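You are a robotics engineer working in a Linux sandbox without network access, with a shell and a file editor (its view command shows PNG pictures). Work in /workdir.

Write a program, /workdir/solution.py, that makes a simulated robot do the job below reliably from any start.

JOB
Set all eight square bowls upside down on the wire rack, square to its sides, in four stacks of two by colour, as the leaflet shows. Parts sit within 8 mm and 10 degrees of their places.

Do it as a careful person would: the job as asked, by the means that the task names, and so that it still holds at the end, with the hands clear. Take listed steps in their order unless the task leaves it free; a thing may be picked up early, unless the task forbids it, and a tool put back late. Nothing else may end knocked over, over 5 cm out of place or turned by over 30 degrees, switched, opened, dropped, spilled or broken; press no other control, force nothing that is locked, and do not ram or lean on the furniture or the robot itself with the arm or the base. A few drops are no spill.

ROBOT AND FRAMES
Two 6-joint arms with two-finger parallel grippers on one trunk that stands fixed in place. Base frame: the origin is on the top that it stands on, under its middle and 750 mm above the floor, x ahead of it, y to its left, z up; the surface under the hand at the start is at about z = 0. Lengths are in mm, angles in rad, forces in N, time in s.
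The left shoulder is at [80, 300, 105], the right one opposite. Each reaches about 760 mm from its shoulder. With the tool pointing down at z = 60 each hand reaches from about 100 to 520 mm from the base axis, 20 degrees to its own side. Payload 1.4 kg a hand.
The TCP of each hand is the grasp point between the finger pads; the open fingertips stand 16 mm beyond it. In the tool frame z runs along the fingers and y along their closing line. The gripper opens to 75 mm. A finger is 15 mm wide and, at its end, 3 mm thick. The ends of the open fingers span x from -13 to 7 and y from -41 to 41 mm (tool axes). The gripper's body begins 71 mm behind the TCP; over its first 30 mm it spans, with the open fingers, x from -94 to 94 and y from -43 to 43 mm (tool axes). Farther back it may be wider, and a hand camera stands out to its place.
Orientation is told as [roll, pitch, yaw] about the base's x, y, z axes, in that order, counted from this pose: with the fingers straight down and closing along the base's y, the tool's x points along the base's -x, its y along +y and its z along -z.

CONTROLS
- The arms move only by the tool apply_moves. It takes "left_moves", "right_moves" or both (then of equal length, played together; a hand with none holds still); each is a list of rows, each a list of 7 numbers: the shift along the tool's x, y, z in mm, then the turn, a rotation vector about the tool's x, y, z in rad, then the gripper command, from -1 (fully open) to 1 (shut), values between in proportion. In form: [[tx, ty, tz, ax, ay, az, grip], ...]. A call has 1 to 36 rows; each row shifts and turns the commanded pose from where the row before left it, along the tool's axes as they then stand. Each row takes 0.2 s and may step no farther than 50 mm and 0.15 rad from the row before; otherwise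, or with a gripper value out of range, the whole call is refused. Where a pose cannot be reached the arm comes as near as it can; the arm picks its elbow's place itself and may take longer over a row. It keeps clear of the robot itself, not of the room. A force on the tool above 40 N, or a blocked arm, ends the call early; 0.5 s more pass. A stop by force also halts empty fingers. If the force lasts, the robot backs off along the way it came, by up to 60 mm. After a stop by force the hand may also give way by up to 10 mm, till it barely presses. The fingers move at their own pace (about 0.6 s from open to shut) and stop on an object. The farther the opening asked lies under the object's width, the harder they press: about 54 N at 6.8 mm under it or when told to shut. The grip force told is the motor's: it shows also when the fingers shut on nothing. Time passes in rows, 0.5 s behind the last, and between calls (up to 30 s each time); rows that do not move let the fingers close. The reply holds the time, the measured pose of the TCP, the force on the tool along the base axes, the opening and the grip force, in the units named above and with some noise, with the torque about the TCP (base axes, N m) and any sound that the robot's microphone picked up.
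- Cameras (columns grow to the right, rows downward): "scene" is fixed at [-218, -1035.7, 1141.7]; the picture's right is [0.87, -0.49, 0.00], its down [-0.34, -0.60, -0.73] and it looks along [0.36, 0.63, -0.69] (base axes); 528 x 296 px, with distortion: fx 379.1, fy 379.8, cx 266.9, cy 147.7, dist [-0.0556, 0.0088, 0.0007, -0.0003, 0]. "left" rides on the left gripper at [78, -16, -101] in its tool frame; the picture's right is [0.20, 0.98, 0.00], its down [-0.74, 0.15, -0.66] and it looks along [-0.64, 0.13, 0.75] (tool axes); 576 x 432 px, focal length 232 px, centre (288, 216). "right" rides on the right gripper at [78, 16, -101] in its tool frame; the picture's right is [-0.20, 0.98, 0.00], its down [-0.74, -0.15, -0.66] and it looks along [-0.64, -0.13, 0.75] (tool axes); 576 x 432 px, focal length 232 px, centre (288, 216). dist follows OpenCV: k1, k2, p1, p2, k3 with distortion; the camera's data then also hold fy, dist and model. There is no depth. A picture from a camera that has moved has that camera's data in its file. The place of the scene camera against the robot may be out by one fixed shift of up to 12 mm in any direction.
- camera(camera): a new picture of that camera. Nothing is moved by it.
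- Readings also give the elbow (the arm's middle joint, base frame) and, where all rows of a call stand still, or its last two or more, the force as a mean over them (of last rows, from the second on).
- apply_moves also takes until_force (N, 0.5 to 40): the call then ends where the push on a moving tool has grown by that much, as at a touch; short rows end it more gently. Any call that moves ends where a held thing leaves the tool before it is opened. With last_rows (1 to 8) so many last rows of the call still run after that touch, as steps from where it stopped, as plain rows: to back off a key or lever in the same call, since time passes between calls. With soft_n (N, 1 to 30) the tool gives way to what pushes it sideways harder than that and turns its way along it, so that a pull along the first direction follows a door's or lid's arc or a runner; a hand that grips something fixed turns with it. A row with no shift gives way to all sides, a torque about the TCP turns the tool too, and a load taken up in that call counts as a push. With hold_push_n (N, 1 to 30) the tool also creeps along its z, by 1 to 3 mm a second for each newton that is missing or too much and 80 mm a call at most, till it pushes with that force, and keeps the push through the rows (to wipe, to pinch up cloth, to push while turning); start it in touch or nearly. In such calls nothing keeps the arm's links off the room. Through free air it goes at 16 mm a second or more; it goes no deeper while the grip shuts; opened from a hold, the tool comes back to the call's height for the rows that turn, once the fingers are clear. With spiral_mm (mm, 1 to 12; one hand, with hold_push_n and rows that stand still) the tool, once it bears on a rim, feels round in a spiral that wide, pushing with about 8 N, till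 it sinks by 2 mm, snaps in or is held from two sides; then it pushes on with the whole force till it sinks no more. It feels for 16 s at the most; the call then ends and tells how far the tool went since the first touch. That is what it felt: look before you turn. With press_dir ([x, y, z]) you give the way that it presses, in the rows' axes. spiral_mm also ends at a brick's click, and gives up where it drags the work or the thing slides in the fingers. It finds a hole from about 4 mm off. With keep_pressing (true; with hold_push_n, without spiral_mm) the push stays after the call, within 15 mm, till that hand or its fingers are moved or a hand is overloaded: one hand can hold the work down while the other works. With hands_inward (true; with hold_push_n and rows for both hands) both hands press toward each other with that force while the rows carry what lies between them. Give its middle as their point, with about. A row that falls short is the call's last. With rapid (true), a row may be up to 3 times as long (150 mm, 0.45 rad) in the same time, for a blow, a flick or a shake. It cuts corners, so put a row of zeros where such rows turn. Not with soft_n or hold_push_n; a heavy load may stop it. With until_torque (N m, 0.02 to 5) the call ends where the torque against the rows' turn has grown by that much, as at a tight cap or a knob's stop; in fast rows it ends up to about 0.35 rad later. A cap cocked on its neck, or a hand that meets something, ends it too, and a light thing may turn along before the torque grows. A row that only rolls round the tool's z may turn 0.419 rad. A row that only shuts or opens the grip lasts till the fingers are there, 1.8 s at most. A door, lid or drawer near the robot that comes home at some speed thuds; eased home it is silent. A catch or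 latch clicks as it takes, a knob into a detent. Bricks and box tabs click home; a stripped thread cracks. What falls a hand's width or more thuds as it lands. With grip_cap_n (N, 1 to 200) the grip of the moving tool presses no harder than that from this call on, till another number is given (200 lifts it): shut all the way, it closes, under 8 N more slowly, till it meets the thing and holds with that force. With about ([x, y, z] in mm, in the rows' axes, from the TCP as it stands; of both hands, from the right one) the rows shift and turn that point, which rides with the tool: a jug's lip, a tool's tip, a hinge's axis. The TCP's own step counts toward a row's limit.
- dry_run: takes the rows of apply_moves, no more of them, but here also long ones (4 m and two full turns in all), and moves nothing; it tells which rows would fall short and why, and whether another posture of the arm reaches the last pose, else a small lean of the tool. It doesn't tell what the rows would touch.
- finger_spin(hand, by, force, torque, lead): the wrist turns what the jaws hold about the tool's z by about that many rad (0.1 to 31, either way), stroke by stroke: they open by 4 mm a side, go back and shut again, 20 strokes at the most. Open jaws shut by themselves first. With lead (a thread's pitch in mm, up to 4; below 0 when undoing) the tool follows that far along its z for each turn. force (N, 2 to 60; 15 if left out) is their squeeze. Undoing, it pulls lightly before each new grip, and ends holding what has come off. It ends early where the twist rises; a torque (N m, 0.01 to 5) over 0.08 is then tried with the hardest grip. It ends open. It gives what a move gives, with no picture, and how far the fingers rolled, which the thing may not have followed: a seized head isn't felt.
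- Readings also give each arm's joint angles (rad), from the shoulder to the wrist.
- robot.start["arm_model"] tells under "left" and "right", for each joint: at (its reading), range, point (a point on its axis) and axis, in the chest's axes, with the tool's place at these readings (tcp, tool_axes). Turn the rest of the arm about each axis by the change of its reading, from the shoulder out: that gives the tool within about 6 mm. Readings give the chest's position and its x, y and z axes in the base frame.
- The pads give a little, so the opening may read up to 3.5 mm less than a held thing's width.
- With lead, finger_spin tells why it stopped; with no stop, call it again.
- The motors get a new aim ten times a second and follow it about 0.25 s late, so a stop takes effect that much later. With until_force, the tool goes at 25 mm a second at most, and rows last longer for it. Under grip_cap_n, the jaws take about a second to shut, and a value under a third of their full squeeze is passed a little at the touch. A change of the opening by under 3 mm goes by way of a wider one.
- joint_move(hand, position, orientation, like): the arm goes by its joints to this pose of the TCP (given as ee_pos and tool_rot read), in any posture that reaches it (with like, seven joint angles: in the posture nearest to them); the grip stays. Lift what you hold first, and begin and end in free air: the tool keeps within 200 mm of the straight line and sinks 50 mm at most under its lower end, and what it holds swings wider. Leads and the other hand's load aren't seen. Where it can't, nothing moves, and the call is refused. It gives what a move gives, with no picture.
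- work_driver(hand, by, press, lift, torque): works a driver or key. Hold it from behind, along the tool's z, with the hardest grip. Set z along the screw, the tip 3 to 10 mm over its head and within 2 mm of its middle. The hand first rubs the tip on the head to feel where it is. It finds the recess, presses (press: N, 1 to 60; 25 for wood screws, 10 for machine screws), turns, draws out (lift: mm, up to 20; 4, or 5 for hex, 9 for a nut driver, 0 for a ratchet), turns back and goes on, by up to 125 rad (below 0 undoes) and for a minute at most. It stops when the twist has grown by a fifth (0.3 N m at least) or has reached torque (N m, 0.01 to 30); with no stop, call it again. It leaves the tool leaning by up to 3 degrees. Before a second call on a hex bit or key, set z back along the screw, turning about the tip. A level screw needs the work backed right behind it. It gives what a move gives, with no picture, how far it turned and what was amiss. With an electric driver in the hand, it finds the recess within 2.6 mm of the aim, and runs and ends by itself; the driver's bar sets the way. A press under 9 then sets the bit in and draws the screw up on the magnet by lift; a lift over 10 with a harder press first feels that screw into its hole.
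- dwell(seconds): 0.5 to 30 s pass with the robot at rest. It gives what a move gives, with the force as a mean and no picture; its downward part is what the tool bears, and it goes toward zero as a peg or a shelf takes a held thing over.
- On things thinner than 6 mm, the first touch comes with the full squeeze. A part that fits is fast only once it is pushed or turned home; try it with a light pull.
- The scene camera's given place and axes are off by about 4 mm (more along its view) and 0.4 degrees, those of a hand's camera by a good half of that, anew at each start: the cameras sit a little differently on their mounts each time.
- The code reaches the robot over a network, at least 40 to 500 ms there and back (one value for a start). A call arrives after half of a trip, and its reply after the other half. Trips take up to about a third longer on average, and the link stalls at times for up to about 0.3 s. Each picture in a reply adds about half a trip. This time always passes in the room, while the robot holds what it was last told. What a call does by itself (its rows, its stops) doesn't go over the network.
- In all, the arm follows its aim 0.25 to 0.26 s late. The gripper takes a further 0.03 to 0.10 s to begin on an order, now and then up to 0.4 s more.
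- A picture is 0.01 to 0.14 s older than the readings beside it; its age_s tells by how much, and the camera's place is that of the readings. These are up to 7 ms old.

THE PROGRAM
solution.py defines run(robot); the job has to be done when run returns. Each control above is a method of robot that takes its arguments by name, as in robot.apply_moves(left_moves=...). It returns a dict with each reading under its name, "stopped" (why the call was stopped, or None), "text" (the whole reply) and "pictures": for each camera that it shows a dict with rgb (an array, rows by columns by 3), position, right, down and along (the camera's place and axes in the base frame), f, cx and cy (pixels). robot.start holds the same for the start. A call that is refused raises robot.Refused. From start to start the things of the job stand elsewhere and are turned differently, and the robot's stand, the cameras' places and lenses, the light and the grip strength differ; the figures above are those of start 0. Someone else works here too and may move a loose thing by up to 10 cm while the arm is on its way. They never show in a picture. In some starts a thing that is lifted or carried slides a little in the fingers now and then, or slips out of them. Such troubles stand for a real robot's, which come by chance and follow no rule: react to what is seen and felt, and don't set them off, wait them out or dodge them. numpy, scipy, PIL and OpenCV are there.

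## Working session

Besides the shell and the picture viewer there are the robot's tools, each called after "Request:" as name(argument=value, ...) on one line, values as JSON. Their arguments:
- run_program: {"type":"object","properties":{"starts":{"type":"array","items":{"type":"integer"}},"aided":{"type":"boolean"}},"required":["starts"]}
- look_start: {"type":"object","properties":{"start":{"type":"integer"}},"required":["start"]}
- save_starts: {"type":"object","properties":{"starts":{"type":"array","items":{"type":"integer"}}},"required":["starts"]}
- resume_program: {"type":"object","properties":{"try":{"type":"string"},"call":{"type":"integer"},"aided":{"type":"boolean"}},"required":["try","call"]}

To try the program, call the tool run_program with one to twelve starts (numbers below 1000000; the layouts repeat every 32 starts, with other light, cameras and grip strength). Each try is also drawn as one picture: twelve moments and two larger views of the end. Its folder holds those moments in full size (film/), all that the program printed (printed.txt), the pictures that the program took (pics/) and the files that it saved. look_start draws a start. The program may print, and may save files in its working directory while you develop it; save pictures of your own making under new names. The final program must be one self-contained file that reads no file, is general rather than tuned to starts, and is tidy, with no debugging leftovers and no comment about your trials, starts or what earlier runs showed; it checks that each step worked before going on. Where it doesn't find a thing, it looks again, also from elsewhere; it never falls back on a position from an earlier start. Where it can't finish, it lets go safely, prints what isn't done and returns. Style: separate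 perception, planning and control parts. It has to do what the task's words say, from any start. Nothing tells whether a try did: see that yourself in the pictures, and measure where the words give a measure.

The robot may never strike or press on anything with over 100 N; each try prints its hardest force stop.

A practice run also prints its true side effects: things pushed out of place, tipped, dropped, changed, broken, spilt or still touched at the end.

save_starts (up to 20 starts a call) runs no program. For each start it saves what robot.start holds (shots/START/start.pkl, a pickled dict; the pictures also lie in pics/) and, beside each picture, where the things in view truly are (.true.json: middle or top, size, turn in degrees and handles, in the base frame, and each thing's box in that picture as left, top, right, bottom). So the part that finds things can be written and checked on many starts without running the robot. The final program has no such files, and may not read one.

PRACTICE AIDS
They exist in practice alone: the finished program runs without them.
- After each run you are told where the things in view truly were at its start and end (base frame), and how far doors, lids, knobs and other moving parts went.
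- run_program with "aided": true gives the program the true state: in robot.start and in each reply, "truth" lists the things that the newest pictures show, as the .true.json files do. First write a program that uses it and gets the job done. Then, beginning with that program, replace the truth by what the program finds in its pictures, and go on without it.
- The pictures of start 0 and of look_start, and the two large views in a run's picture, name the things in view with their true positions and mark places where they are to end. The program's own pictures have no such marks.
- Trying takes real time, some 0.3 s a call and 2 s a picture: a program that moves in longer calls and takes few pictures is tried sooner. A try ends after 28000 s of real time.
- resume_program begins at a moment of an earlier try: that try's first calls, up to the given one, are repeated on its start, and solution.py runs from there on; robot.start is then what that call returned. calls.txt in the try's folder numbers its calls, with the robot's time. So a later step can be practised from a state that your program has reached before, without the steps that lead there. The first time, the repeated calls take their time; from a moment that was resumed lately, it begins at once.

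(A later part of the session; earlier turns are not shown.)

View /tmp/leaf.png

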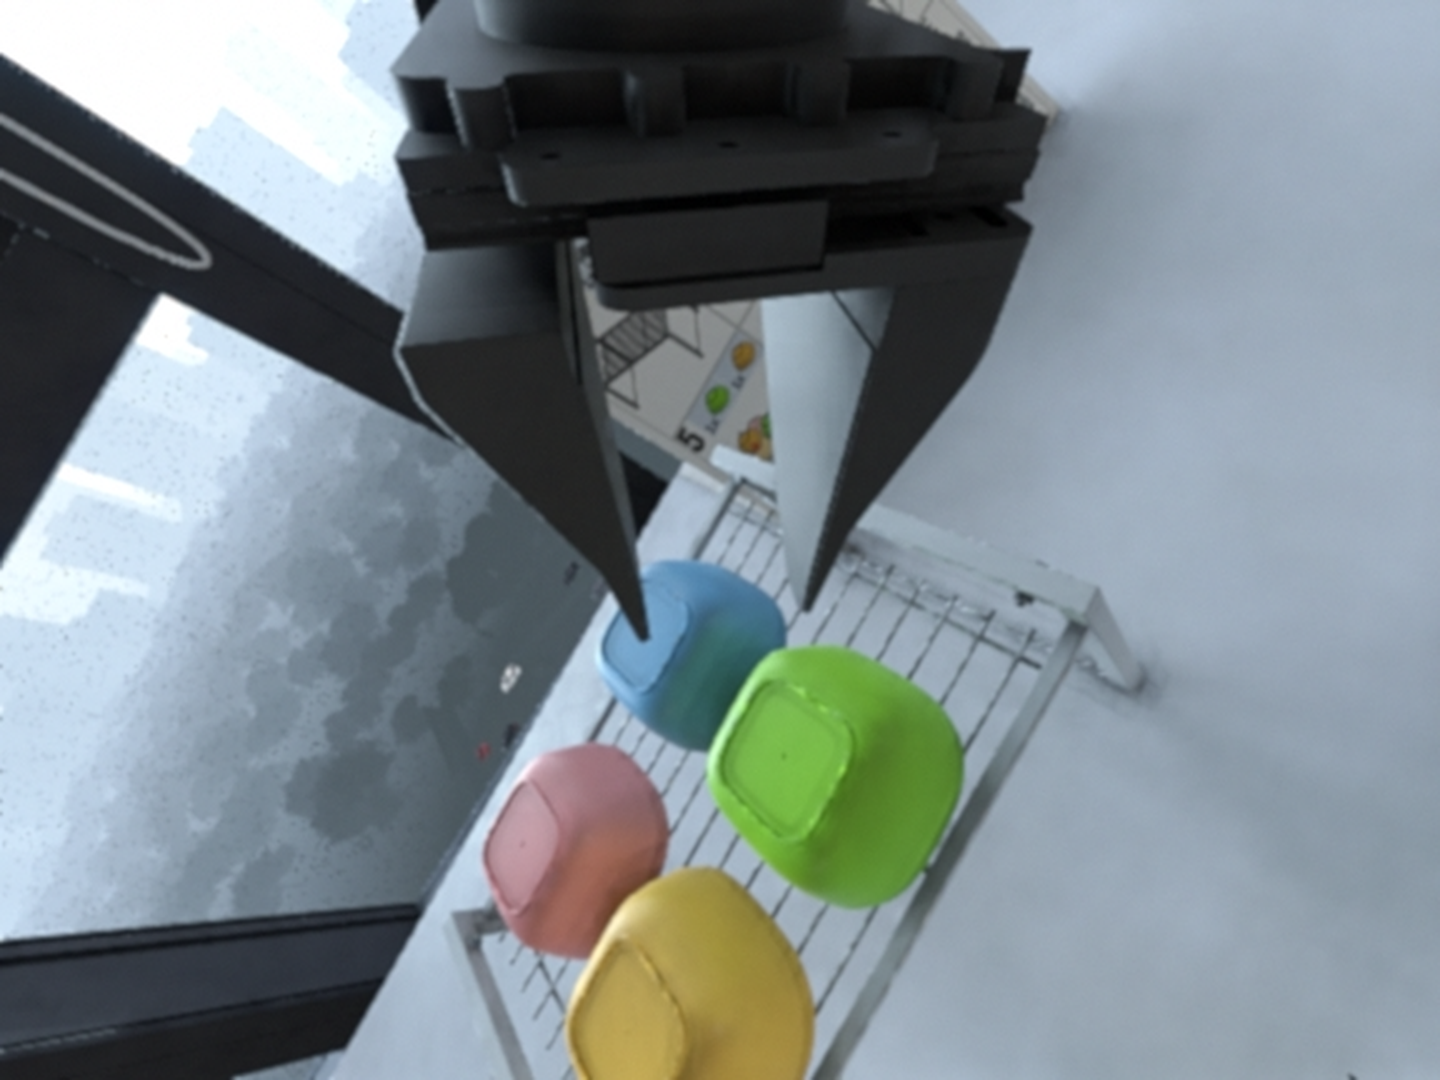

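```bash
cd /workdir/dev && cat ho.py | head -40; python ho.py 039 2>&1 | tail -130 | cut -c1-150
```

```text
import sys,re,glob
for d in sorted(glob.glob('/workdir/runs/'+sys.argv[1]+'*/trace.txt')):
    print(d[14:-10]); L=open(d).read().split('\n')
    for i,l in enumerate(L):
        if '== hand_over' not in l: continue
        j=next((k for k in range(i+1,len(L)) if re.search('== (inspect|recover|take|set_down)',L[k])),len(L)); B=L[i:j]; t=' '.join(B)
        g=[x for x in B if re.search(r'grip \w+ 67',x)]; p=[k for k,x in enumerate(B) if ' part ' in x]; pre=B[:p[0]] if p else B; post=B[p[0]:] if p else []
        g=[x.split()[5] for x in pre if re.search(r'grip \w+ 67',x)]; f=[re.search(r'\[.*\]',x)[0] for x in pre if re.search(r'grip \w+ 67',x)]
        ih=lambda X:[re.search(r"inhand', (\[.*?\])",x)[1] for x in X if 'inhand' in x]
        er=[re.search(r'err (\[.*?\])',x)[1] for x in pre if 'inhand' in x and 'err' in x]
        st=re.search(r'stopped in row (\d+)',t); pl=re.search(r'tilt (\d+)',t)
        print(l.split()[0],l.split()[4][0],l.split()[5][:2],pl and pl[1],g,f[-1:] and f[-1],'err',er[-1:] and er[-1],'->',f'DROP row {st[1]}' if st else (post[0].split()[4],(ih(post) or [''])[0]) if post else 'none')
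039_start20
47 l bl 118 ['73.0'] [7.9, -3.7, 3.4] err [-1.6  1.   0. ] -> ('73.0', '[0.8, 0.5, -0.9, 2.2, -1.3, 1.0]')
82 r pi 112 ['72.4', '72.9'] [2.8, 0.3, -0.1] err [-3.7  0.8  1.4] -> ('72.9', '[0.8, -0.2, -0.2, -0.8, -1.3, 1.1]')
121 l gr 125 ['73.4'] [2.4, -3.1, 0.2] err [-2.8  0.2 -1. ] -> ('73.3', '[-0.5, 0.9, -0.2, 2.9, -1.8, 0.8]')
156 r ye 126 ['73.0'] [1.8, 1.9, 0.6] err [-2.4  0.9  1.5] -> ('73.0', '[0.1, -0.0, -0.3, 0.4, -0.6, 1.4]')
211 l bl 124 ['73.3'] [4.3, -1.6, 2.4] err [-0.8 -0.3 -0.5] -> ('73.2', '[0.1, 0.7, -0.6, 3.1, -2.0, 1.5]')
264 r pi 120 ['71.4', '72.3', '72.9'] [-2.1, 3.1, 0.4] err [-1.3  0.   3.4] -> ('72.6', '[2.5, -0.3, -1.1, -1.3, -4.2, 0.0]')
330 l gr 131 ['73.3'] [3.9, -3.1, 4.1] err [-0.6 -0.3 -0.1] -> ('73.2', '[0.2, -0.2, 0.2, -0.0, -1.6, -0.1]')
381 r ye 128 ['73.0'] [-2.6, 0.2, -0.2] err [-3.4 -0.2  2.3] -> ('72.9', '[-3.6, 1.2, 1.9, -0.3, 1.0, -2.7]')
039_start21
46 l bl 109 ['73.3'] [6.4, -4.3, 2.1] err [-2.7  1.2  2. ] -> ('72.8', '[-1.7, -0.6, -0.3, -1.2, 0.2, -0.3]')
80 r pi 118 ['73.2'] [8.9, 1.9, 1.2] err [-3.3  0.8  1.4] -> ('72.3', '[-2.8, -0.3, 0.5, -1.1, -0.0, -0.1]')
114 l gr 129 ['73.0'] [5.7, -3.9, 3.2] err [-1.9  0.6  0.3] -> ('73.0', '[-1.9, 0.6, 1.1, 1.3, -0.1, -0.2]')
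166 r ye 116 ['72.9'] [3.9, 1.1, 0.4] err [-1.3  0.8  1.8] -> ('72.9', '[0.1, 0.2, -0.7, 0.6, -1.1, -0.1]')
225 l bl 126 ['73.1'] [5.1, -2.3, 2.3] err [-2.1  0.9  0.6] -> ('73.0', '[0.8, 0.0, -1.1, -0.5, -0.3, -1.5]')
276 r pi 121 ['72.9'] [7.3, 0.7, 3.3] err [-1.7  0.6  0.7] -> ('72.9', '[-2.9, -0.3, 2.6, -1.8, -0.3, -0.4]')
331 l gr 126 ['73.0'] [-0.2, -1.1, 1.8] err [-1.8 -0.7 -0.2] -> ('73.2', '[1.1, -0.1, -1.0, -0.7, -1.0, -0.6]')
370 r ye 119 ['72.8'] [-1.5, 2.1, 1.3] err [-1.2 -0.9  1.6] -> ('72.7', '[-3.3, 0.7, 2.9, 2.7, -1.0, 0.8]')
039_start22
40 l bl 113 ['71.9', '72.2', '72.6', '72.5'] [0.4, -2.5, 0.5] err [-1.6  0.6  0.5] -> DROP row 7
136 r pi 119 ['72.6', '72.6', '72.8'] [2.1, 0.8, 1.4] err [-1.5  1.7  1.5] -> ('72.5', '[-1.8, 0.7, 1.1, 2.3, -1.7, 1.6]')
231 l gr 127 ['73.0'] [4.0, -4.0, 1.8] err [-2.8 -0.4 -0.4] -> ('71.3', '[-2.2, -0.3, -2.6, 0.3, 0.8, 0.7]')
265 r ye 113 ['72.6', '71.6', '72.1', '72.3'] [4.9, 1.1, 2.0] err [ 0.1 -0.1  1.7] -> ('72.2', '[1.5, 0.3, -1.6, -0.7, -2.7, -1.3]')
330 l bl 132 ['73.2'] [3.3, -3.1, 1.1] err [-2.1  0.6  0.4] -> ('71.4', '[-4.2, -1.3, -1.5, -2.0, 4.2, -0.8]')
364 r pi 126 ['72.3', '72.5', '72.6', '72.1'] [2.7, 1.3, 1.6] err [-0.2  1.   1.6] -> ('72.0', '[-2.6, -0.3, 1.3, -0.0, -7.0, 1.0]')
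415 l gr 126 ['71.6', '71.7', '71.4', '72.4'] [2.0, -1.4, 2.2] err [-1.6  0.2  0.6] -> ('72.1', '[0.8, 0.4, -2.2, 0.3, -4.1, -1.1]')
480 r ye 129 ['72.2', '71.7', '71.5', '71.4'] [1.2, 1.3, 3.8] err [-1.1 -0.2  2.2] -> none
508 r ye 130 ['72.0', '72.7'] [2.0, 1.6, 3.8] err [-0.2  1.1  2.2] -> ('72.6', '[-3.4, 0.4, 2.7, 1.2, -0.7, 1.1]')
039_start23
42 l bl 118 ['73.2'] [4.3, -0.6, 0.3] err [-1.8  1.   2.2] -> ('73.1', '[-1.7, 0.4, 0.3, 0.9, 0.1, 0.3]')
76 r pi 117 ['73.1'] [6.9, 2.7, 2.6] err [-4.1 -0.2  1.9] -> ('73.3', '[-0.6, -0.3, -0.3, -1.1, -0.3, 0.4]')
113 l gr 127 ['73.0'] [4.7, -1.9, 2.0] err [-2.   1.4  0.5] -> ('72.8', '[-1.5, -0.0, -0.3, -0.4, 0.0, -0.7]')
149 r ye 116 ['73.1'] [4.2, 1.9, 3.1] err [-0.7 -1.3  2.1] -> ('73.5', '[0.0, 0.2, -1.2, 0.1, -0.5, -0.5]')
198 l bl 122 ['73.0'] [6.9, -1.2, 5.0] err [-3.5  1.1  0.9] -> ('73.1', '[-3.3, 0.5, -0.9, 1.4, 4.4, 1.0]')
250 r pi 119 ['72.8'] [2.5, 1.1, 2.3] err [-1.9 -1.6  3.9] -> ('72.6', '[-0.6, 0.7, -1.2, 1.7, -1.3, 1.0]')
300 l gr 134 ['72.9'] [1.9, -3.3, 0.9] err [-2.3  0.6  0.1] -> ('73.1', '[-2.1, 0.1, 0.5, 1.2, -0.3, 0.4]')
354 r ye 131 ['73.0'] [3.0, 1.9, 2.0] err [-3.4 -0.9  3.5] -> ('73.0', '[0.7, 0.5, -1.4, 0.5, -0.1, 0.4]')
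039_start24
54 l bl 118 ['73.2'] [3.2, -1.9, -0.1] err [-2.   2.5  2.7] -> ('73.1', '[-0.5, 0.4, -0.5, 0.7, -0.0, 0.5]')
88 r pi 117 ['72.7'] [1.7, 0.8, -1.0] err [-2.9  1.7 -0.5] -> ('72.7', '[-2.3, -0.3, 0.8, 0.0, 0.4, 1.5]')
124 l gr 131 ['73.4'] [3.2, -4.7, 1.6] err [-2.3  1.4  0.3] -> ('73.3', '[-0.7, 0.9, -0.1, 1.4, -1.3, -0.7]')
161 r ye 107 ['72.8'] [-3.6, 1.9, -0.1] err [1.1 2.  3.6] -> ('72.8', '[-1.4, -0.2, -0.1, -1.2, -1.1, -0.5]')
215 l bl 118 ['72.7'] [0.2, -0.3, -0.5] err [-1.1 -0.1  0.4] -> ('72.7', '[-3.0, 0.6, 0.5, 1.6, 1.2, 0.9]')
272 r pi 124 ['71.9', '73.1'] [1.2, 1.3, 0.4] err [-1.5 -0.6  3. ] -> ('73.1', '[-1.2, -0.2, 1.2, -0.5, -3.0, 0.7]')
327 l gr 128 ['73.2'] [0.4, -3.1, 2.9] err [-3.1  0.9  1. ] -> ('72.8', '[0.8, 0.7, -0.8, 1.5, -0.1, 0.1]')
379 r ye 130 ['73.2'] [4.1, 2.2, 5.1] err [-2.6 -0.8  2. ] -> ('73.2', '[-0.2, 0.8, -0.4, 0.8, -0.3, -0.3]')
039_start25
48 l bl 117 ['72.8'] [2.7, -1.5, 0.2] err [-0.9  0.7  2.2] -> ('71.8', '[-2.7, -0.5, -0.3, 0.2, -0.2, 1.5]')
80 r pi 109 ['72.9'] [-2.3, 3.6, 0.0] err [-0.6  0.7  1.9] -> ('72.7', '[-2.0, 0.4, -0.4, 1.3, -0.1, 0.7]')
115 l gr 122 ['72.7'] [1.4, -3.2, 0.2] err [-0.7 -0.5  0.4] -> ('72.0', '[-1.0, -0.4, -1.6, -0.2, -1.3, 1.3]')
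149 r ye 122 ['72.9'] [3.7, 1.2, 0.7] err [-1.9 -0.5  2.6] -> ('72.4', '[-1.4, -0.0, -0.7, -0.9, -1.4, -1.0]')
202 l bl 123 [] [] err [0.4 1.3 0.4] -> none
206 l bl 123 ['73.2'] [3.8, -1.9, 0.8] err [-2.1  1.5  1.4] -> ('71.9', '[-1.2, -1.5, -1.0, -2.1, 0.6, 1.1]')
256 r pi 121 ['72.7'] [-1.0, 2.3, 0.5] err [-0.9 -0.   2.2] -> DROP row 1
276 r pi 125 ['72.3', '72.8'] [-1.3, 0.2, -0.2] err [-1.9 -1.   2.5] -> ('72.7', '[-2.0, 0.3, 0.9, 1.2, -2.4, 0.5]')
332 l gr 130 ['73.0'] [3.9, -4.0, 4.1] err [-2.4 -0.6  0.4] -> ('72.5', '[-0.8, 0.1, -0.3, 0.0, -0.7, -0.2]')
368 r ye 127 ['73.0'] [4.9, 2.4, 4.3] err [-2.4 -1.1  1.6] -> ('72.9', '[-1.4, 0.4, -0.3, 1.1, -0.3, 0.6]')
039_start26
68 l bl 109 ['72.9'] [3.7, -2.1, -0.6] err [-2.2  0.3  2.6] -> ('73.1', '[-0.5, 0.4, 0.0, 1.3, 0.1, 0.7]')
102 r pi 117 ['73.0'] [3.4, 1.8, -0.7] err [-2.3  0.9  2.7] -> ('73.0', '[-1.3, -0.2, -0.0, -0.8, -0.4, 0.7]')
147 l gr 127 ['73.5'] [0.5, 0.3, -0.4] err [-2.5  0.5  0.4] -> ('72.6', '[-0.1, 0.8, -0.3, 1.5, -1.2, -0.3]')
185 r ye 118 ['72.6', '72.8'] [8.1, 1.6, 5.5] err [-1.3  0.2  1.6] -> ('72.7', '[2.1, 0.5, -1.4, 0.8, -1.2, 0.1]')
244 l bl 125 ['72.9'] [4.1, -2.3, 2.8] err [-0.8 -1.  -0.1] -> ('73.0', '[0.3, -0.0, -1.8, -0.4, 1.3, 0.6]')
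297 r pi 123 ['72.9'] [2.0, 2.0, 0.6] err [-1.3 -0.3  2.9] -> ('72.9', '[1.0, 0.3, -0.4, -0.2, -2.2, -0.7]')
352 l gr 139 ['73.2'] [4.5, -3.6, 5.2] err [-1.6  0.3  0. ] -> ('73.6', '[0.5, 0.8, -0.1, 1.2, -0.8, -1.1]')
388 r ye 129 ['73.4'] [-1.5, 1.0, 0.6] err [-1.3 -0.2  2. ] -> ('73.2', '[-1.1, 0.5, 0.1, 0.8, -0.5, -0.1]')
039_start27
57 l bl 114 ['73.5'] [3.7, -2.0, 0.3] err [-2.4 -0.5  1.1] -> ('73.3', '[0.0, 0.6, -0.8, 1.3, -1.5, 0.3]')
93 r pi 109 ['72.7'] [-5.0, 4.3, 1.2] err [ 0.1 -0.5  2.2] -> ('72.6', '[-2.8, 0.2, 1.6, 0.5, -1.1, 0.6]')
134 l gr 129 ['73.1'] [7.2, -3.6, 2.6] err [-2.  -1.3  0. ] -> ('73.0', '[-1.4, 0.5, 0.7, 1.6, -0.1, 0.3]')
172 r ye 116 ['73.2'] [8.4, 6.3, 3.8] err [-2.  -1.   1.6] -> ('73.1', '[-2.0, -0.1, 0.7, 0.2, 0.1, 0.7]')
225 l bl 121 ['73.4'] [3.2, -3.0, 1.2] err [-2.5 -0.3  0.3] -> ('73.5', '[-0.6, -0.0, -0.6, -0.3, 1.0, -0.5]')
276 r pi 120 ['73.0'] [1.0, 2.4, 0.7] err [-1.7 -0.2  1.3] -> ('73.0', '[-0.3, 0.7, 0.3, 2.0, -1.0, 1.3]')
325 l gr 129 ['73.7'] [-0.6, -2.0, -0.1] err [-2.  -0.4  0.6] -> ('73.6', '[-0.2, 0.6, 0.1, 0.3, -1.4, -1.6]')
382 r ye 130 ['73.3'] [-1.3, -0.3, 0.4] err [-1.8 -1.   1.7] -> ('73.3', '[-1.4, 0.3, 0.4, 0.9, 0.2, 0.8]')
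039_start28
57 l bl 117 ['72.2', '72.8'] [0.5, -1.0, -0.6] err [-2.1 -0.3  1. ] -> ('72.6', '[-3.2, 0.6, 1.8, 0.5, -0.0, -0.6]')
106 r pi 115 ['71.9', '72.5', '72.6', '72.6'] [6.3, 2.3, 0.8] err [-1.6  0.9  1.4] -> ('72.5', '[-3.1, -0.4, 3.1, -1.7, -1.3, 0.1]')
154 l gr 130 ['73.1'] [-0.8, -2.1, -0.1] err [-2.2  0.6 -0.6] -> ('71.5', '[-1.4, -0.1, -2.0, -0.6, -0.7, -0.4]')
192 r ye 110 ['72.6', '72.8'] [-2.2, 5.3, -0.2] err [-0.1 -0.7  1.7] -> ('72.7', '[-1.8, -0.2, 2.1, -0.6, -2.3, 0.5]')
246 l bl 123 ['72.2', '72.6', '72.1', '72.7'] [5.7, -3.1, 3.7] err [-0.8 -0.3 -0.4] -> ('72.6', '[-3.4, -0.0, 2.5, 0.7, -0.6, 1.0]')
314 r pi 124 ['71.9', '72.4', '72.6', '73.0'] [-0.6, 3.0, -0.1] err [-0.9 -0.4  2. ] -> ('72.2', '[-1.6, 0.8, 0.2, 1.2, -1.6, 0.1]')
379 l gr 134 ['72.7'] [2.2, -3.1, 1.1] err [-1.5 -0.3  0.4] -> DROP row 1
400 l gr 135 ['72.8'] [1.1, -3.0, 0.6] err [-1.6  0.4  0.4] -> DROP row 1
421 l gr 133 ['72.6', '72.6', '72.6', '72.8'] [1.1, -2.6, 0.9] err [-1.6 -0.1 -0.1] -> ('72.7', '[-2.2, 0.5, 1.6, 0.5, -2.0, -1.1]')
470 r ye 131 ['72.1', '72.5', '72.6', '72.7'] [3.3, 1.8, 2.4] err [-2.4 -0.7  2.3] -> ('72.3', '[-2.3, -0.2, 2.4, 0.0, -2.3, 1.0]')
039_start29
44 l bl 119 ['73.0'] [0.4, -1.2, -0.2] err [ 0.   0.4 -0. ] -> DROP row 1
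64 l bl 119 ['72.9'] [5.1, -1.4, 2.5] err [-0.7  0.7  0.4] -> ('72.7', '[-3.6, 0.2, 0.8, 0.2, 0.9, -0.3]')
98 r pi 114 ['73.3'] [2.3, 1.6, 0.3] err [-3.6 -2.2 -0.8] -> ('73.2', '[-0.8, -0.2, 0.2, -1.5, -0.5, -1.6]')
131 l gr 127 ['73.0'] [8.8, -3.1, 3.6] err [-1.2  0.  -0.5] -> ('72.0', '[-1.7, -0.2, -1.7, -0.5, -1.1, -0.0]')
165 r ye 108 ['72.9'] [4.6, 3.7, 1.6] err [-1.5 -0.3  1.4] -> ('72.1', '[-2.5, -0.3, -0.9, -1.6, -0.0, -1.0]')
257 l bl 121 ['72.9'] [3.7, -2.3, 4.4] err [-1.6 -1.2 -0.3] -> ('72.8', '[0.4, -0.4, -0.8, -0.2, 0.8, 0.5]')
530 r pi 120 ['72.8'] [-4.4, 1.9, -0.1] err [-2.6 -0.5  2.3] -> DROP row 1
550 r pi 123 ['73.2'] [3.1, 4.0, 1.8] err [-1.8 -0.9  2. ] -> ('72.2', '[-2.5, -0.4, -0.8, 1.0, -2.2, 2.6]')
602 l gr 129 ['73.3'] [4.6, -3.0, 3.7] err [-0.2 -1.   0. ] -> DROP row 1
622 l gr 126 ['72.9'] [2.5, -1.3, 1.8] err [ 0.8 -2.1  0.5] -> ('72.1', '[-4.2, -0.3, 0.9, -0.2, -0.2, 0.6]')
701 r ye 132 ['72.9'] [1.4, 2.8, 3.1] err [-1.1 -1.1  3.3] -> DROP row 1
723 r ye 131 ['73.1'] [1.8, 2.5, 3.4] err [-0.1 -0.5  3.1] -> DROP row 1
744 r ye 126 ['73.4'] [1.3, 3.2, 2.8] err [-0.5 -1.4  2.4] -> DROP row 1
765 r ye 128 ['73.1'] [2.6, 3.4, 4.3] err [ 0.1 -1.9  2.3] -> ('72.4', '[-0.9, 0.2, -0.9, 0.5, -1.9, 0.8]')
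039_start30
47 l bl 116 ['73.4'] [3.1, -3.0, -0.5] err [-1.9  1.4  0.9] -> DROP row 15
79 r pi 116 ['73.0'] [6.9, 2.4, 1.8] err [-1.8 -1.   2.9] -> ('72.9', '[-0.4, 0.0, -0.4, 1.4, -0.2, 2.0]')
119 l gr 131 ['72.9'] [4.9, -2.9, 3.8] err [-2.2  1.2  0.8] -> ('72.9', '[-2.7, 0.5, 2.3, 1.0, -0.4, -0.2]')
164 r ye 110 ['72.7'] [-2.5, 2.8, -1.1] err [0.3 0.2 1.9] -> ('72.6', '[-1.8, -0.2, 0.1, -2.0, -0.4, -1.4]')
218 l bl 119 ['73.0'] [4.8, -2.9, 4.2] err [0.1 0.1 0.6] -> ('72.4', '[-0.6, -0.0, -1.0, -0.3, -1.3, -0.4]')
272 r pi 124 ['72.8'] [6.0, 2.0, 4.2] err [-2.5  1.5  2.2] -> ('72.5', '[-2.5, -0.1, 0.4, -1.5, -0.4, -0.9]')
330 l gr 132 ['72.7'] [2.5, -1.4, 1.3] err [-1.7  0.4  0.3] -> ('72.7', '[-2.7, -0.2, 1.2, -0.5, 0.5, -0.3]')
365 r ye 130 ['72.9'] [3.6, 3.1, 3.8] err [-1.9  0.4  2.2] -> ('72.6', '[-2.2, 0.2, 0.2, 0.3, -0.1, -0.0]')
039_start31
37 l bl 120 ['73.1'] [5.9, -2.2, 0.7] err [-1.4  0.1  1.6] -> ('73.0', '[0.3, 0.0, -0.8, 0.1, 0.7, 0.5]')
78 r pi 107 ['73.0'] [-4.2, 3.2, -0.8] err [-0.7  0.3  3. ] -> ('72.9', '[-0.7, 0.2, -0.7, -0.5, -0.6, -0.7]')
119 l gr 131 ['73.4'] [-0.3, -1.5, 0.5] err [-2.1  0.3 -0.9] -> ('72.3', '[-2.1, 0.4, -0.5, 1.0, -0.0, 0.6]')
157 r ye 114 ['72.9'] [2.2, 1.7, 0.3] err [-1.7 -1.6  1.7] -> ('72.8', '[0.3, 0.1, -1.7, -0.5, -0.6, -0.8]')
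208 l bl 121 ['73.0'] [1.2, -2.2, 0.1] err [-1.6  1.2 -0.9] -> ('72.2', '[-3.4, -0.2, 1.0, -0.5, 0.5, 0.5]')
264 r pi 123 ['72.5', '72.7'] [-1.6, 1.1, 0.4] err [-3.4 -0.9  3. ] -> ('72.6', '[2.3, -1.2, -2.1, -4.2, -5.1, -0.8]')
321 l gr 129 ['73.1'] [1.8, -3.1, 0.6] err [-2.   0.1  0.2] -> ('73.0', '[-0.5, 0.1, -0.1, -0.5, -0.5, -1.6]')
356 r ye 134 ['73.2'] [2.3, 2.0, 0.9] err [-3.2  0.7  3. ] -> ('72.6', '[-0.5, 0.4, -0.4, 0.9, 1.4, -0.4]')
```

```bash
cd /workdir && cat src/g1_arm.py; sed -n 1,110p src/e2_plans.py; head -30 runs/041_start2318/calls.txt; cat runs/041_start2318/printed.txt | head -30
```

```text
# ----------------------------------------------------------------------------
# Control
# ----------------------------------------------------------------------------

SLOW, BRISK = 0.4, 1.5
SPEEDING_UP = 0.45


def straight(limb, *goals):
    """Postures that take a tool along straight lines."""
    shares = np.linspace(0, 1, 7)[1:, None]
    lines = [stepped(a, shares * step_between(a, b)) for a, b in zip((limb.tool, *goals), goals)]
    path = limb.model.joints(np.concatenate(lines))
    if np.isnan(path).any() or limb.model.slack(path[-1]) < -0.02:
        raise Setback(f"the {limb.name} arm cannot reach that far")
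    return path


def timed(limb, path, paces, wait=0):
    """A posture for each row: after so many still rows through a path, each stretch at its pace, easing in and out."""
    path = np.vstack([limb.joints, path])
    fine = np.vstack([np.linspace(a, b, 6, endpoint=False) for a, b in zip(path, path[1:])] + [path[-1]])
    lengths = efforts(limb.told.pose(fine)) + 1e-6
    marks = np.r_[0, np.cumsum(lengths)]
    limits = np.r_[0, np.repeat(np.broadcast_to(paces, len(path) - 1), 6)[:-1], 0]
    speeds = np.sqrt((limits ** 2 + 2 * SPEEDING_UP * np.abs(marks[:, None] - marks)).min(axis=1))
    times = np.r_[0, np.cumsum(2 * lengths / (speeds[1:] + speeds[:-1]))]
    ticks = np.r_[np.zeros(wait), np.linspace(0, times[-1], int(times[-1]) + 2)[1:]]
    return np.array([np.interp(ticks, times, joint) for joint in fine.T]).T


class Drive:
    """Moves the arms. The command leads the joints by their sag and play, so that they arrive in spite of both."""

    PLAY = np.array([3, 4, 8, 7, 5, 4]) * 1e-3
    MOST_ROWS = 36

    def __init__(self, robot, world):
        self.robot, self.world = robot, world
        self.commands = {}
        self.sags = {limb: np.zeros(6) for limb in world.limbs.values()}
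        self.openings = {limb: WIDE_OPEN for limb in world.limbs.values()}

    def call(self, control, **arguments):
        """Calls a control. After any mishap the commanded poses count as unknown."""
        commands, self.commands = self.commands, {}
        try:
            reply = getattr(self.robot, control)(**arguments)
        except self.robot.Refused as refusal:
            raise Setback(f"a move was refused: {refusal}") from None
        for limb in self.world.limbs.values():
            limb.note(reply)
            if f"({limb.name} hand): the held thing left" in reply["text"]:
                self.world.drop(limb)
        if reply["stopped"]:
            raise Setback(reply["stopped"])
        if "out of reach" not in reply["text"]:
            self.commands = commands

    def command(self, limb):
        """The commanded posture, from which rows count. If it is not known, a move to where the hand is sets it."""
        if limb not in self.commands:
            joints = np.clip(limb.joints + self.sags[limb], limb.told.low + 0.005, limb.told.high - 0.005)
            pose = limb.told.pose(joints)
            rot = pose[:3, :3] @ TOOL_DOWN
            yaw = np.arctan2(rot[1, 0], rot[0, 0])
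            rest = turn(z=-yaw)[:3, :3] @ rot
            angles = [np.arctan2(-rest[1, 2], rest[1, 1]), np.arctan2(-rest[2, 0], rest[0, 0]), yaw]
            try:
                self.call("joint_move", hand=limb.name, position=pose[:3, 3].tolist(),
                          orientation=[float(angle) for angle in angles], like=limb.angles)
            except Setback as setback:
                print(setback)
                joints = limb.joints
            self.commands[limb] = joints
        return self.commands[limb]

    def row(self, limb, step):
        return step.tolist() + [1 - 2 * self.openings[limb] / WIDE_OPEN]

    def play(self, commands):
        """Commands the postures of one arm or both, each a row."""
        for first in range(0, max(map(len, commands.values())), self.MOST_ROWS):
            moves, ends, rapid = {}, {}, False
            for limb, postures in commands.items():
                postures = np.clip(postures[first:][:self.MOST_ROWS], limb.told.low + 0.005, limb.told.high - 0.005)
                poses = limb.told.pose(np.vstack([self.command(limb), postures]))
                moves[limb.name + "_moves"] = [self.row(limb, step) for step in step_between(poses[:-1], poses[1:])]
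                ends[limb], rapid = postures[-1], rapid or bool(efforts(poses).max() > 1.3)
            self.commands.update(ends)
            self.call("apply_moves", **moves, rapid=rapid)
            for limb, end in ends.items():
                if np.abs(end - limb.joints).max() > 0.15:
                    self.commands = {}
                    raise Setback(f"the {limb.name} arm did not follow")

    def steer(self, paths):
        """Brings the joints of one arm or both to postures, each a row, and learns how they sag at the last."""
        commands, headings = {}, {}
        count = max(map(len, paths.values()))
        for limb, path in paths.items():
            lead, heading = self.command(limb) - limb.joints, np.zeros(6)
            commands[limb], last = [], limb.joints
            for posture in np.pad(path, ((0, count - len(path)), (0, 0)), "edge"):
                heading = np.where(np.abs(posture - last) > 3e-4, np.sign(posture - last), heading)
                commands[limb].append(posture + np.where(heading == 0, lead, self.sags[limb] + self.PLAY * heading))
                headings[limb], last = heading, posture
        self.play(commands)
        for limb, heading in headings.items():
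            if limb in self.commands:
                sag = np.clip(self.commands[limb] - limb.joints - self.PLAY * heading, -0.03, 0.03)
                self.sags[limb] = np.where(heading == 0, self.sags[limb], sag)

    def follow(self, limb, path, paces=BRISK):
        self.command(limb)
        self.steer({limb: timed(limb, path, paces)})

    def glide(self, limb, *goals):
        self.follow(limb, straight(limb, *goals), SLOW)

    def settle(self, limb, goal, within, tries=3):
        """Works a tool up to a pose near by."""
        for _ in range(tries):
            if max(apart(limb.tool, goal)) > within:
                self.steer({limb: limb.model.joints(goal)[None]})

    def press(self, limb, goal):
        """Glides till something may stop the tool, which is then not taken for sag."""
        sag = self.sags[limb]
        self.glide(limb, goal)
        self.sags[limb] = sag

    def relax(self, *limbs):
        """Eases the commands back to where the arms are, so that they no longer strain against anything."""
        self.play({limb: np.linspace(self.command(limb), limb.joints + self.sags[limb], 4)[1:] for limb in limbs})

    def grip(self, limb, opening):
        if opening != self.openings[limb]:
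            self.openings[limb] = opening
            self.call("apply_moves", **{limb.name + "_moves": [self.row(limb, np.zeros(6))]})

    def part(self, giver, opening, away, taker, goal):
        """In one go, one hand opens and draws away, and the other moves on as soon as it is free."""
        paths = {giver: timed(giver, straight(giver, *away), BRISK, wait=1),
                 taker: timed(taker, straight(taker, goal), BRISK, wait=4)}
        self.openings[giver] = opening
        self.steer(paths)
FAR, CLEAR, NEAR = 70.0, 45.0, 25.0
LOOSE = 6.0
TIPS = (0.0, 0.12, 0.24, 0.36)


class Grasp:
    """A tool's pose in a bowl's frame, the way back from there, and how far the tool tips on that way."""

    def __init__(self, by_base, tool, back, tip=0.0, flaw=0.0, spread=36.0):
        self.by_base, self.tool, self.back, self.tip = by_base, tool, np.asarray(back, float), tip
        self.flaw = flaw + 0.5 * tip
        self.opening, self.closing = (WIDE_OPEN, 67.0) if by_base else (spread, 0.0)
        self.held = self.at(3.5 if by_base else 0.0)

    def at(self, gap):
        gap = np.asarray(gap, float)
        return frame(pos=gap[..., None] * self.back) @ self.tool @ turn(y=-self.tip * np.maximum(gap, 0) / FAR)

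    @property
    def way(self):
        return self.at([0, NEAR, CLEAR, FAR])

    def holds(self, width):
        return 69 < width < 74.6 if self.by_base else 1.2 < width < 9

    def firm(self, width):
        """The base tapers, so a wide grip on it can slide farther. A wide pinch has slid into the wall's bend."""
        return self.holds(width) and (width > 72.6 if self.by_base else width < 4.5)


def as_held(bowl, way=None):
    """The grasp as it is now seen on a held bowl, with its own or another's way back."""
    way = way or bowl.grasp
    return Grasp(bowl.grasp.by_base, inverse(bowl.local), way.back, way.tip)


def withdrawal(tool):
    """The poses by which opened fingers leave a wall that they pinched: straight back, then back and up."""
    return [tool @ shift(z=-40), shift(z=25) @ tool @ shift(z=-85)]


def wall_grasps(slants=(0.1, -0.25, -0.6), spread=36.0, backward=False):
    """Pinches of a wall just under the rim, with the fingers along its slope. The hand leaves up it, or backward."""
    grasps = []
    for quarter, side, slant in itertools.product(QUARTERS, (0, np.pi), slants):
        wall = quarter @ shift(0, 44.5, 18) @ turn(x=-0.3)
        tool = wall @ frame(TOOL_DOWN) @ turn(z=side) @ turn(y=slant)
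        back = -tool[:3, 2] if backward else wall[:3, 2]
        grasps.append(Grasp(False, tool, back, flaw=0.04 * side + 0.15 * (slant > 0), spread=spread))
    return grasps


def base_grasps(slant=0.7, depth=16.5):
    """Grips across the base, with the tips as far up the wall as the open fingers go. The slant gives the reach."""
    tool = shift(z=depth - BOWL_HEIGHT / 2) @ turn(y=-slant) @ shift(-4, 0, -15)
    return [Grasp(True, quarter @ tool, (0, 0, -1), tip) for quarter in QUARTERS for tip in TIPS]


WALL_GRASPS, BASE_GRASPS = wall_grasps(), base_grasps()
TIGHT_WALL_GRASPS = wall_grasps(spread=22.0) + wall_grasps((-0.4, -0.65, -0.9), 22.0, backward=True)
TIGHT_BASE_GRASPS = BASE_GRASPS + base_grasps(0.35) + base_grasps(1.0)


class Planner:
    """Chooses what to do next, and the poses to do it in."""

    def __init__(self, world):
        self.world = world
        self.random = np.random.default_rng(0)

    def placer(self, bowl):
        """The arm that reaches this bowl's stack."""
        return self.world.limbs["left" if STACKS[bowl.colour][1] > 0 else "right"]

    def place(self, colour, layer, spread=1.0):
        x, y = STACKS[colour]
        return self.world.rack @ resting(spread * x, y, DECK + layer * NESTING, 0.0, False)

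    def aim(self, colour, layer):
        """The place, but just clear of the stack before or behind it."""
        return self.place(colour, layer, 1.035)

    def misfit(self, bowl, layer, allowed=(5.0, 5.0, 0.1)):
        """How far a bowl is off its place in that layer, as a share of what is allowed sideways, up and in turn."""
        place = self.place(bowl.colour, layer)
        step = step_between(place, alike(bowl.pose, place))
        return max(np.linalg.norm(part) / most for part, most in zip(np.split(step, [2, 3]), allowed))

    def near_place(self, bowl, layer):
        return self.world.on_rack(bowl) and not bowl.askew and self.misfit(bowl, layer, (35, 8, 0.35)) < 1

    def stack(self, colour):
        """The bowls that sit in their places in one stack, from the bottom up."""
        bowls = sorted((b for b in self.world.bowls if b.colour == colour and self.world.on_rack(b)),
                       key=lambda b: b.pose[2, 3])
        stack = []
        for bowl in bowls:
            bowl.placed = self.misfit(bowl, len(stack)) < (1.25 if bowl.placed else 1.0)
            if bowl.placed:
                stack.append(bowl)
        return stack

    def undone(self):
        return [(colour, layer) for colour, layer in ORDER if len(self.stack(colour)) <= layer]

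    def usable(self, colour):
        return [bowl for bowl in self.world.bowls if bowl.colour == colour and not bowl.given_up]

    def due(self):
        """The colour of the leaflet's next step for which there is a bowl."""
1 0.8 s joint_move
2 3.2 s apply_moves
3 4.0 s joint_move
4 6.3 s apply_moves
5 9.1 s apply_moves
6 9.2 s camera
7 23.1 s apply_moves
8 23.1 s camera
9 30.0 s apply_moves
10 30.0 s camera
11 32.7 s apply_moves
12 32.8 s camera
13 38.0 s apply_moves
14 40.4 s apply_moves
15 40.4 s camera
16 44.4 s apply_moves
17 44.4 s camera
18 48.0 s apply_moves
19 48.1 s camera
20 54.2 s apply_moves
21 54.3 s camera
22 59.0 s apply_moves
23 61.6 s apply_moves
24 61.7 s camera
25 64.5 s apply_moves
26 68.1 s apply_moves
27 68.1 s camera
28 71.8 s apply_moves
29 75.0 s apply_moves
30 75.1 s camera
stopped in row 1 (right hand): the held thing left the tool; the commanded pose is now the measured one
stopped in row 1 (right hand): the held thing left the tool; the commanded pose is now the measured one
stopped in row 1 (right hand): the held thing left the tool; the commanded pose is now the measured one
stopped in row 1 (right hand): the held thing left the tool; the commanded pose is now the measured one
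the yellow bowl has slid in the fingers
the yellow bowl has slid in the fingers
the pink bowl has slid in the fingers
the pink bowl has slipped from the left hand
stopped in row 14 (left hand): the held thing left the tool; the commanded pose is now the measured one
stopped in row 1 (right hand): the held thing left the tool; the commanded pose is now the measured one
the green bowl lies elsewhere than planned
stopped in row 1 (right hand): the held thing left the tool; the commanded pose is now the measured one
stopped in row 1 (left hand): the held thing left the tool; the commanded pose is now the measured one
all eight bowls are in their places
```

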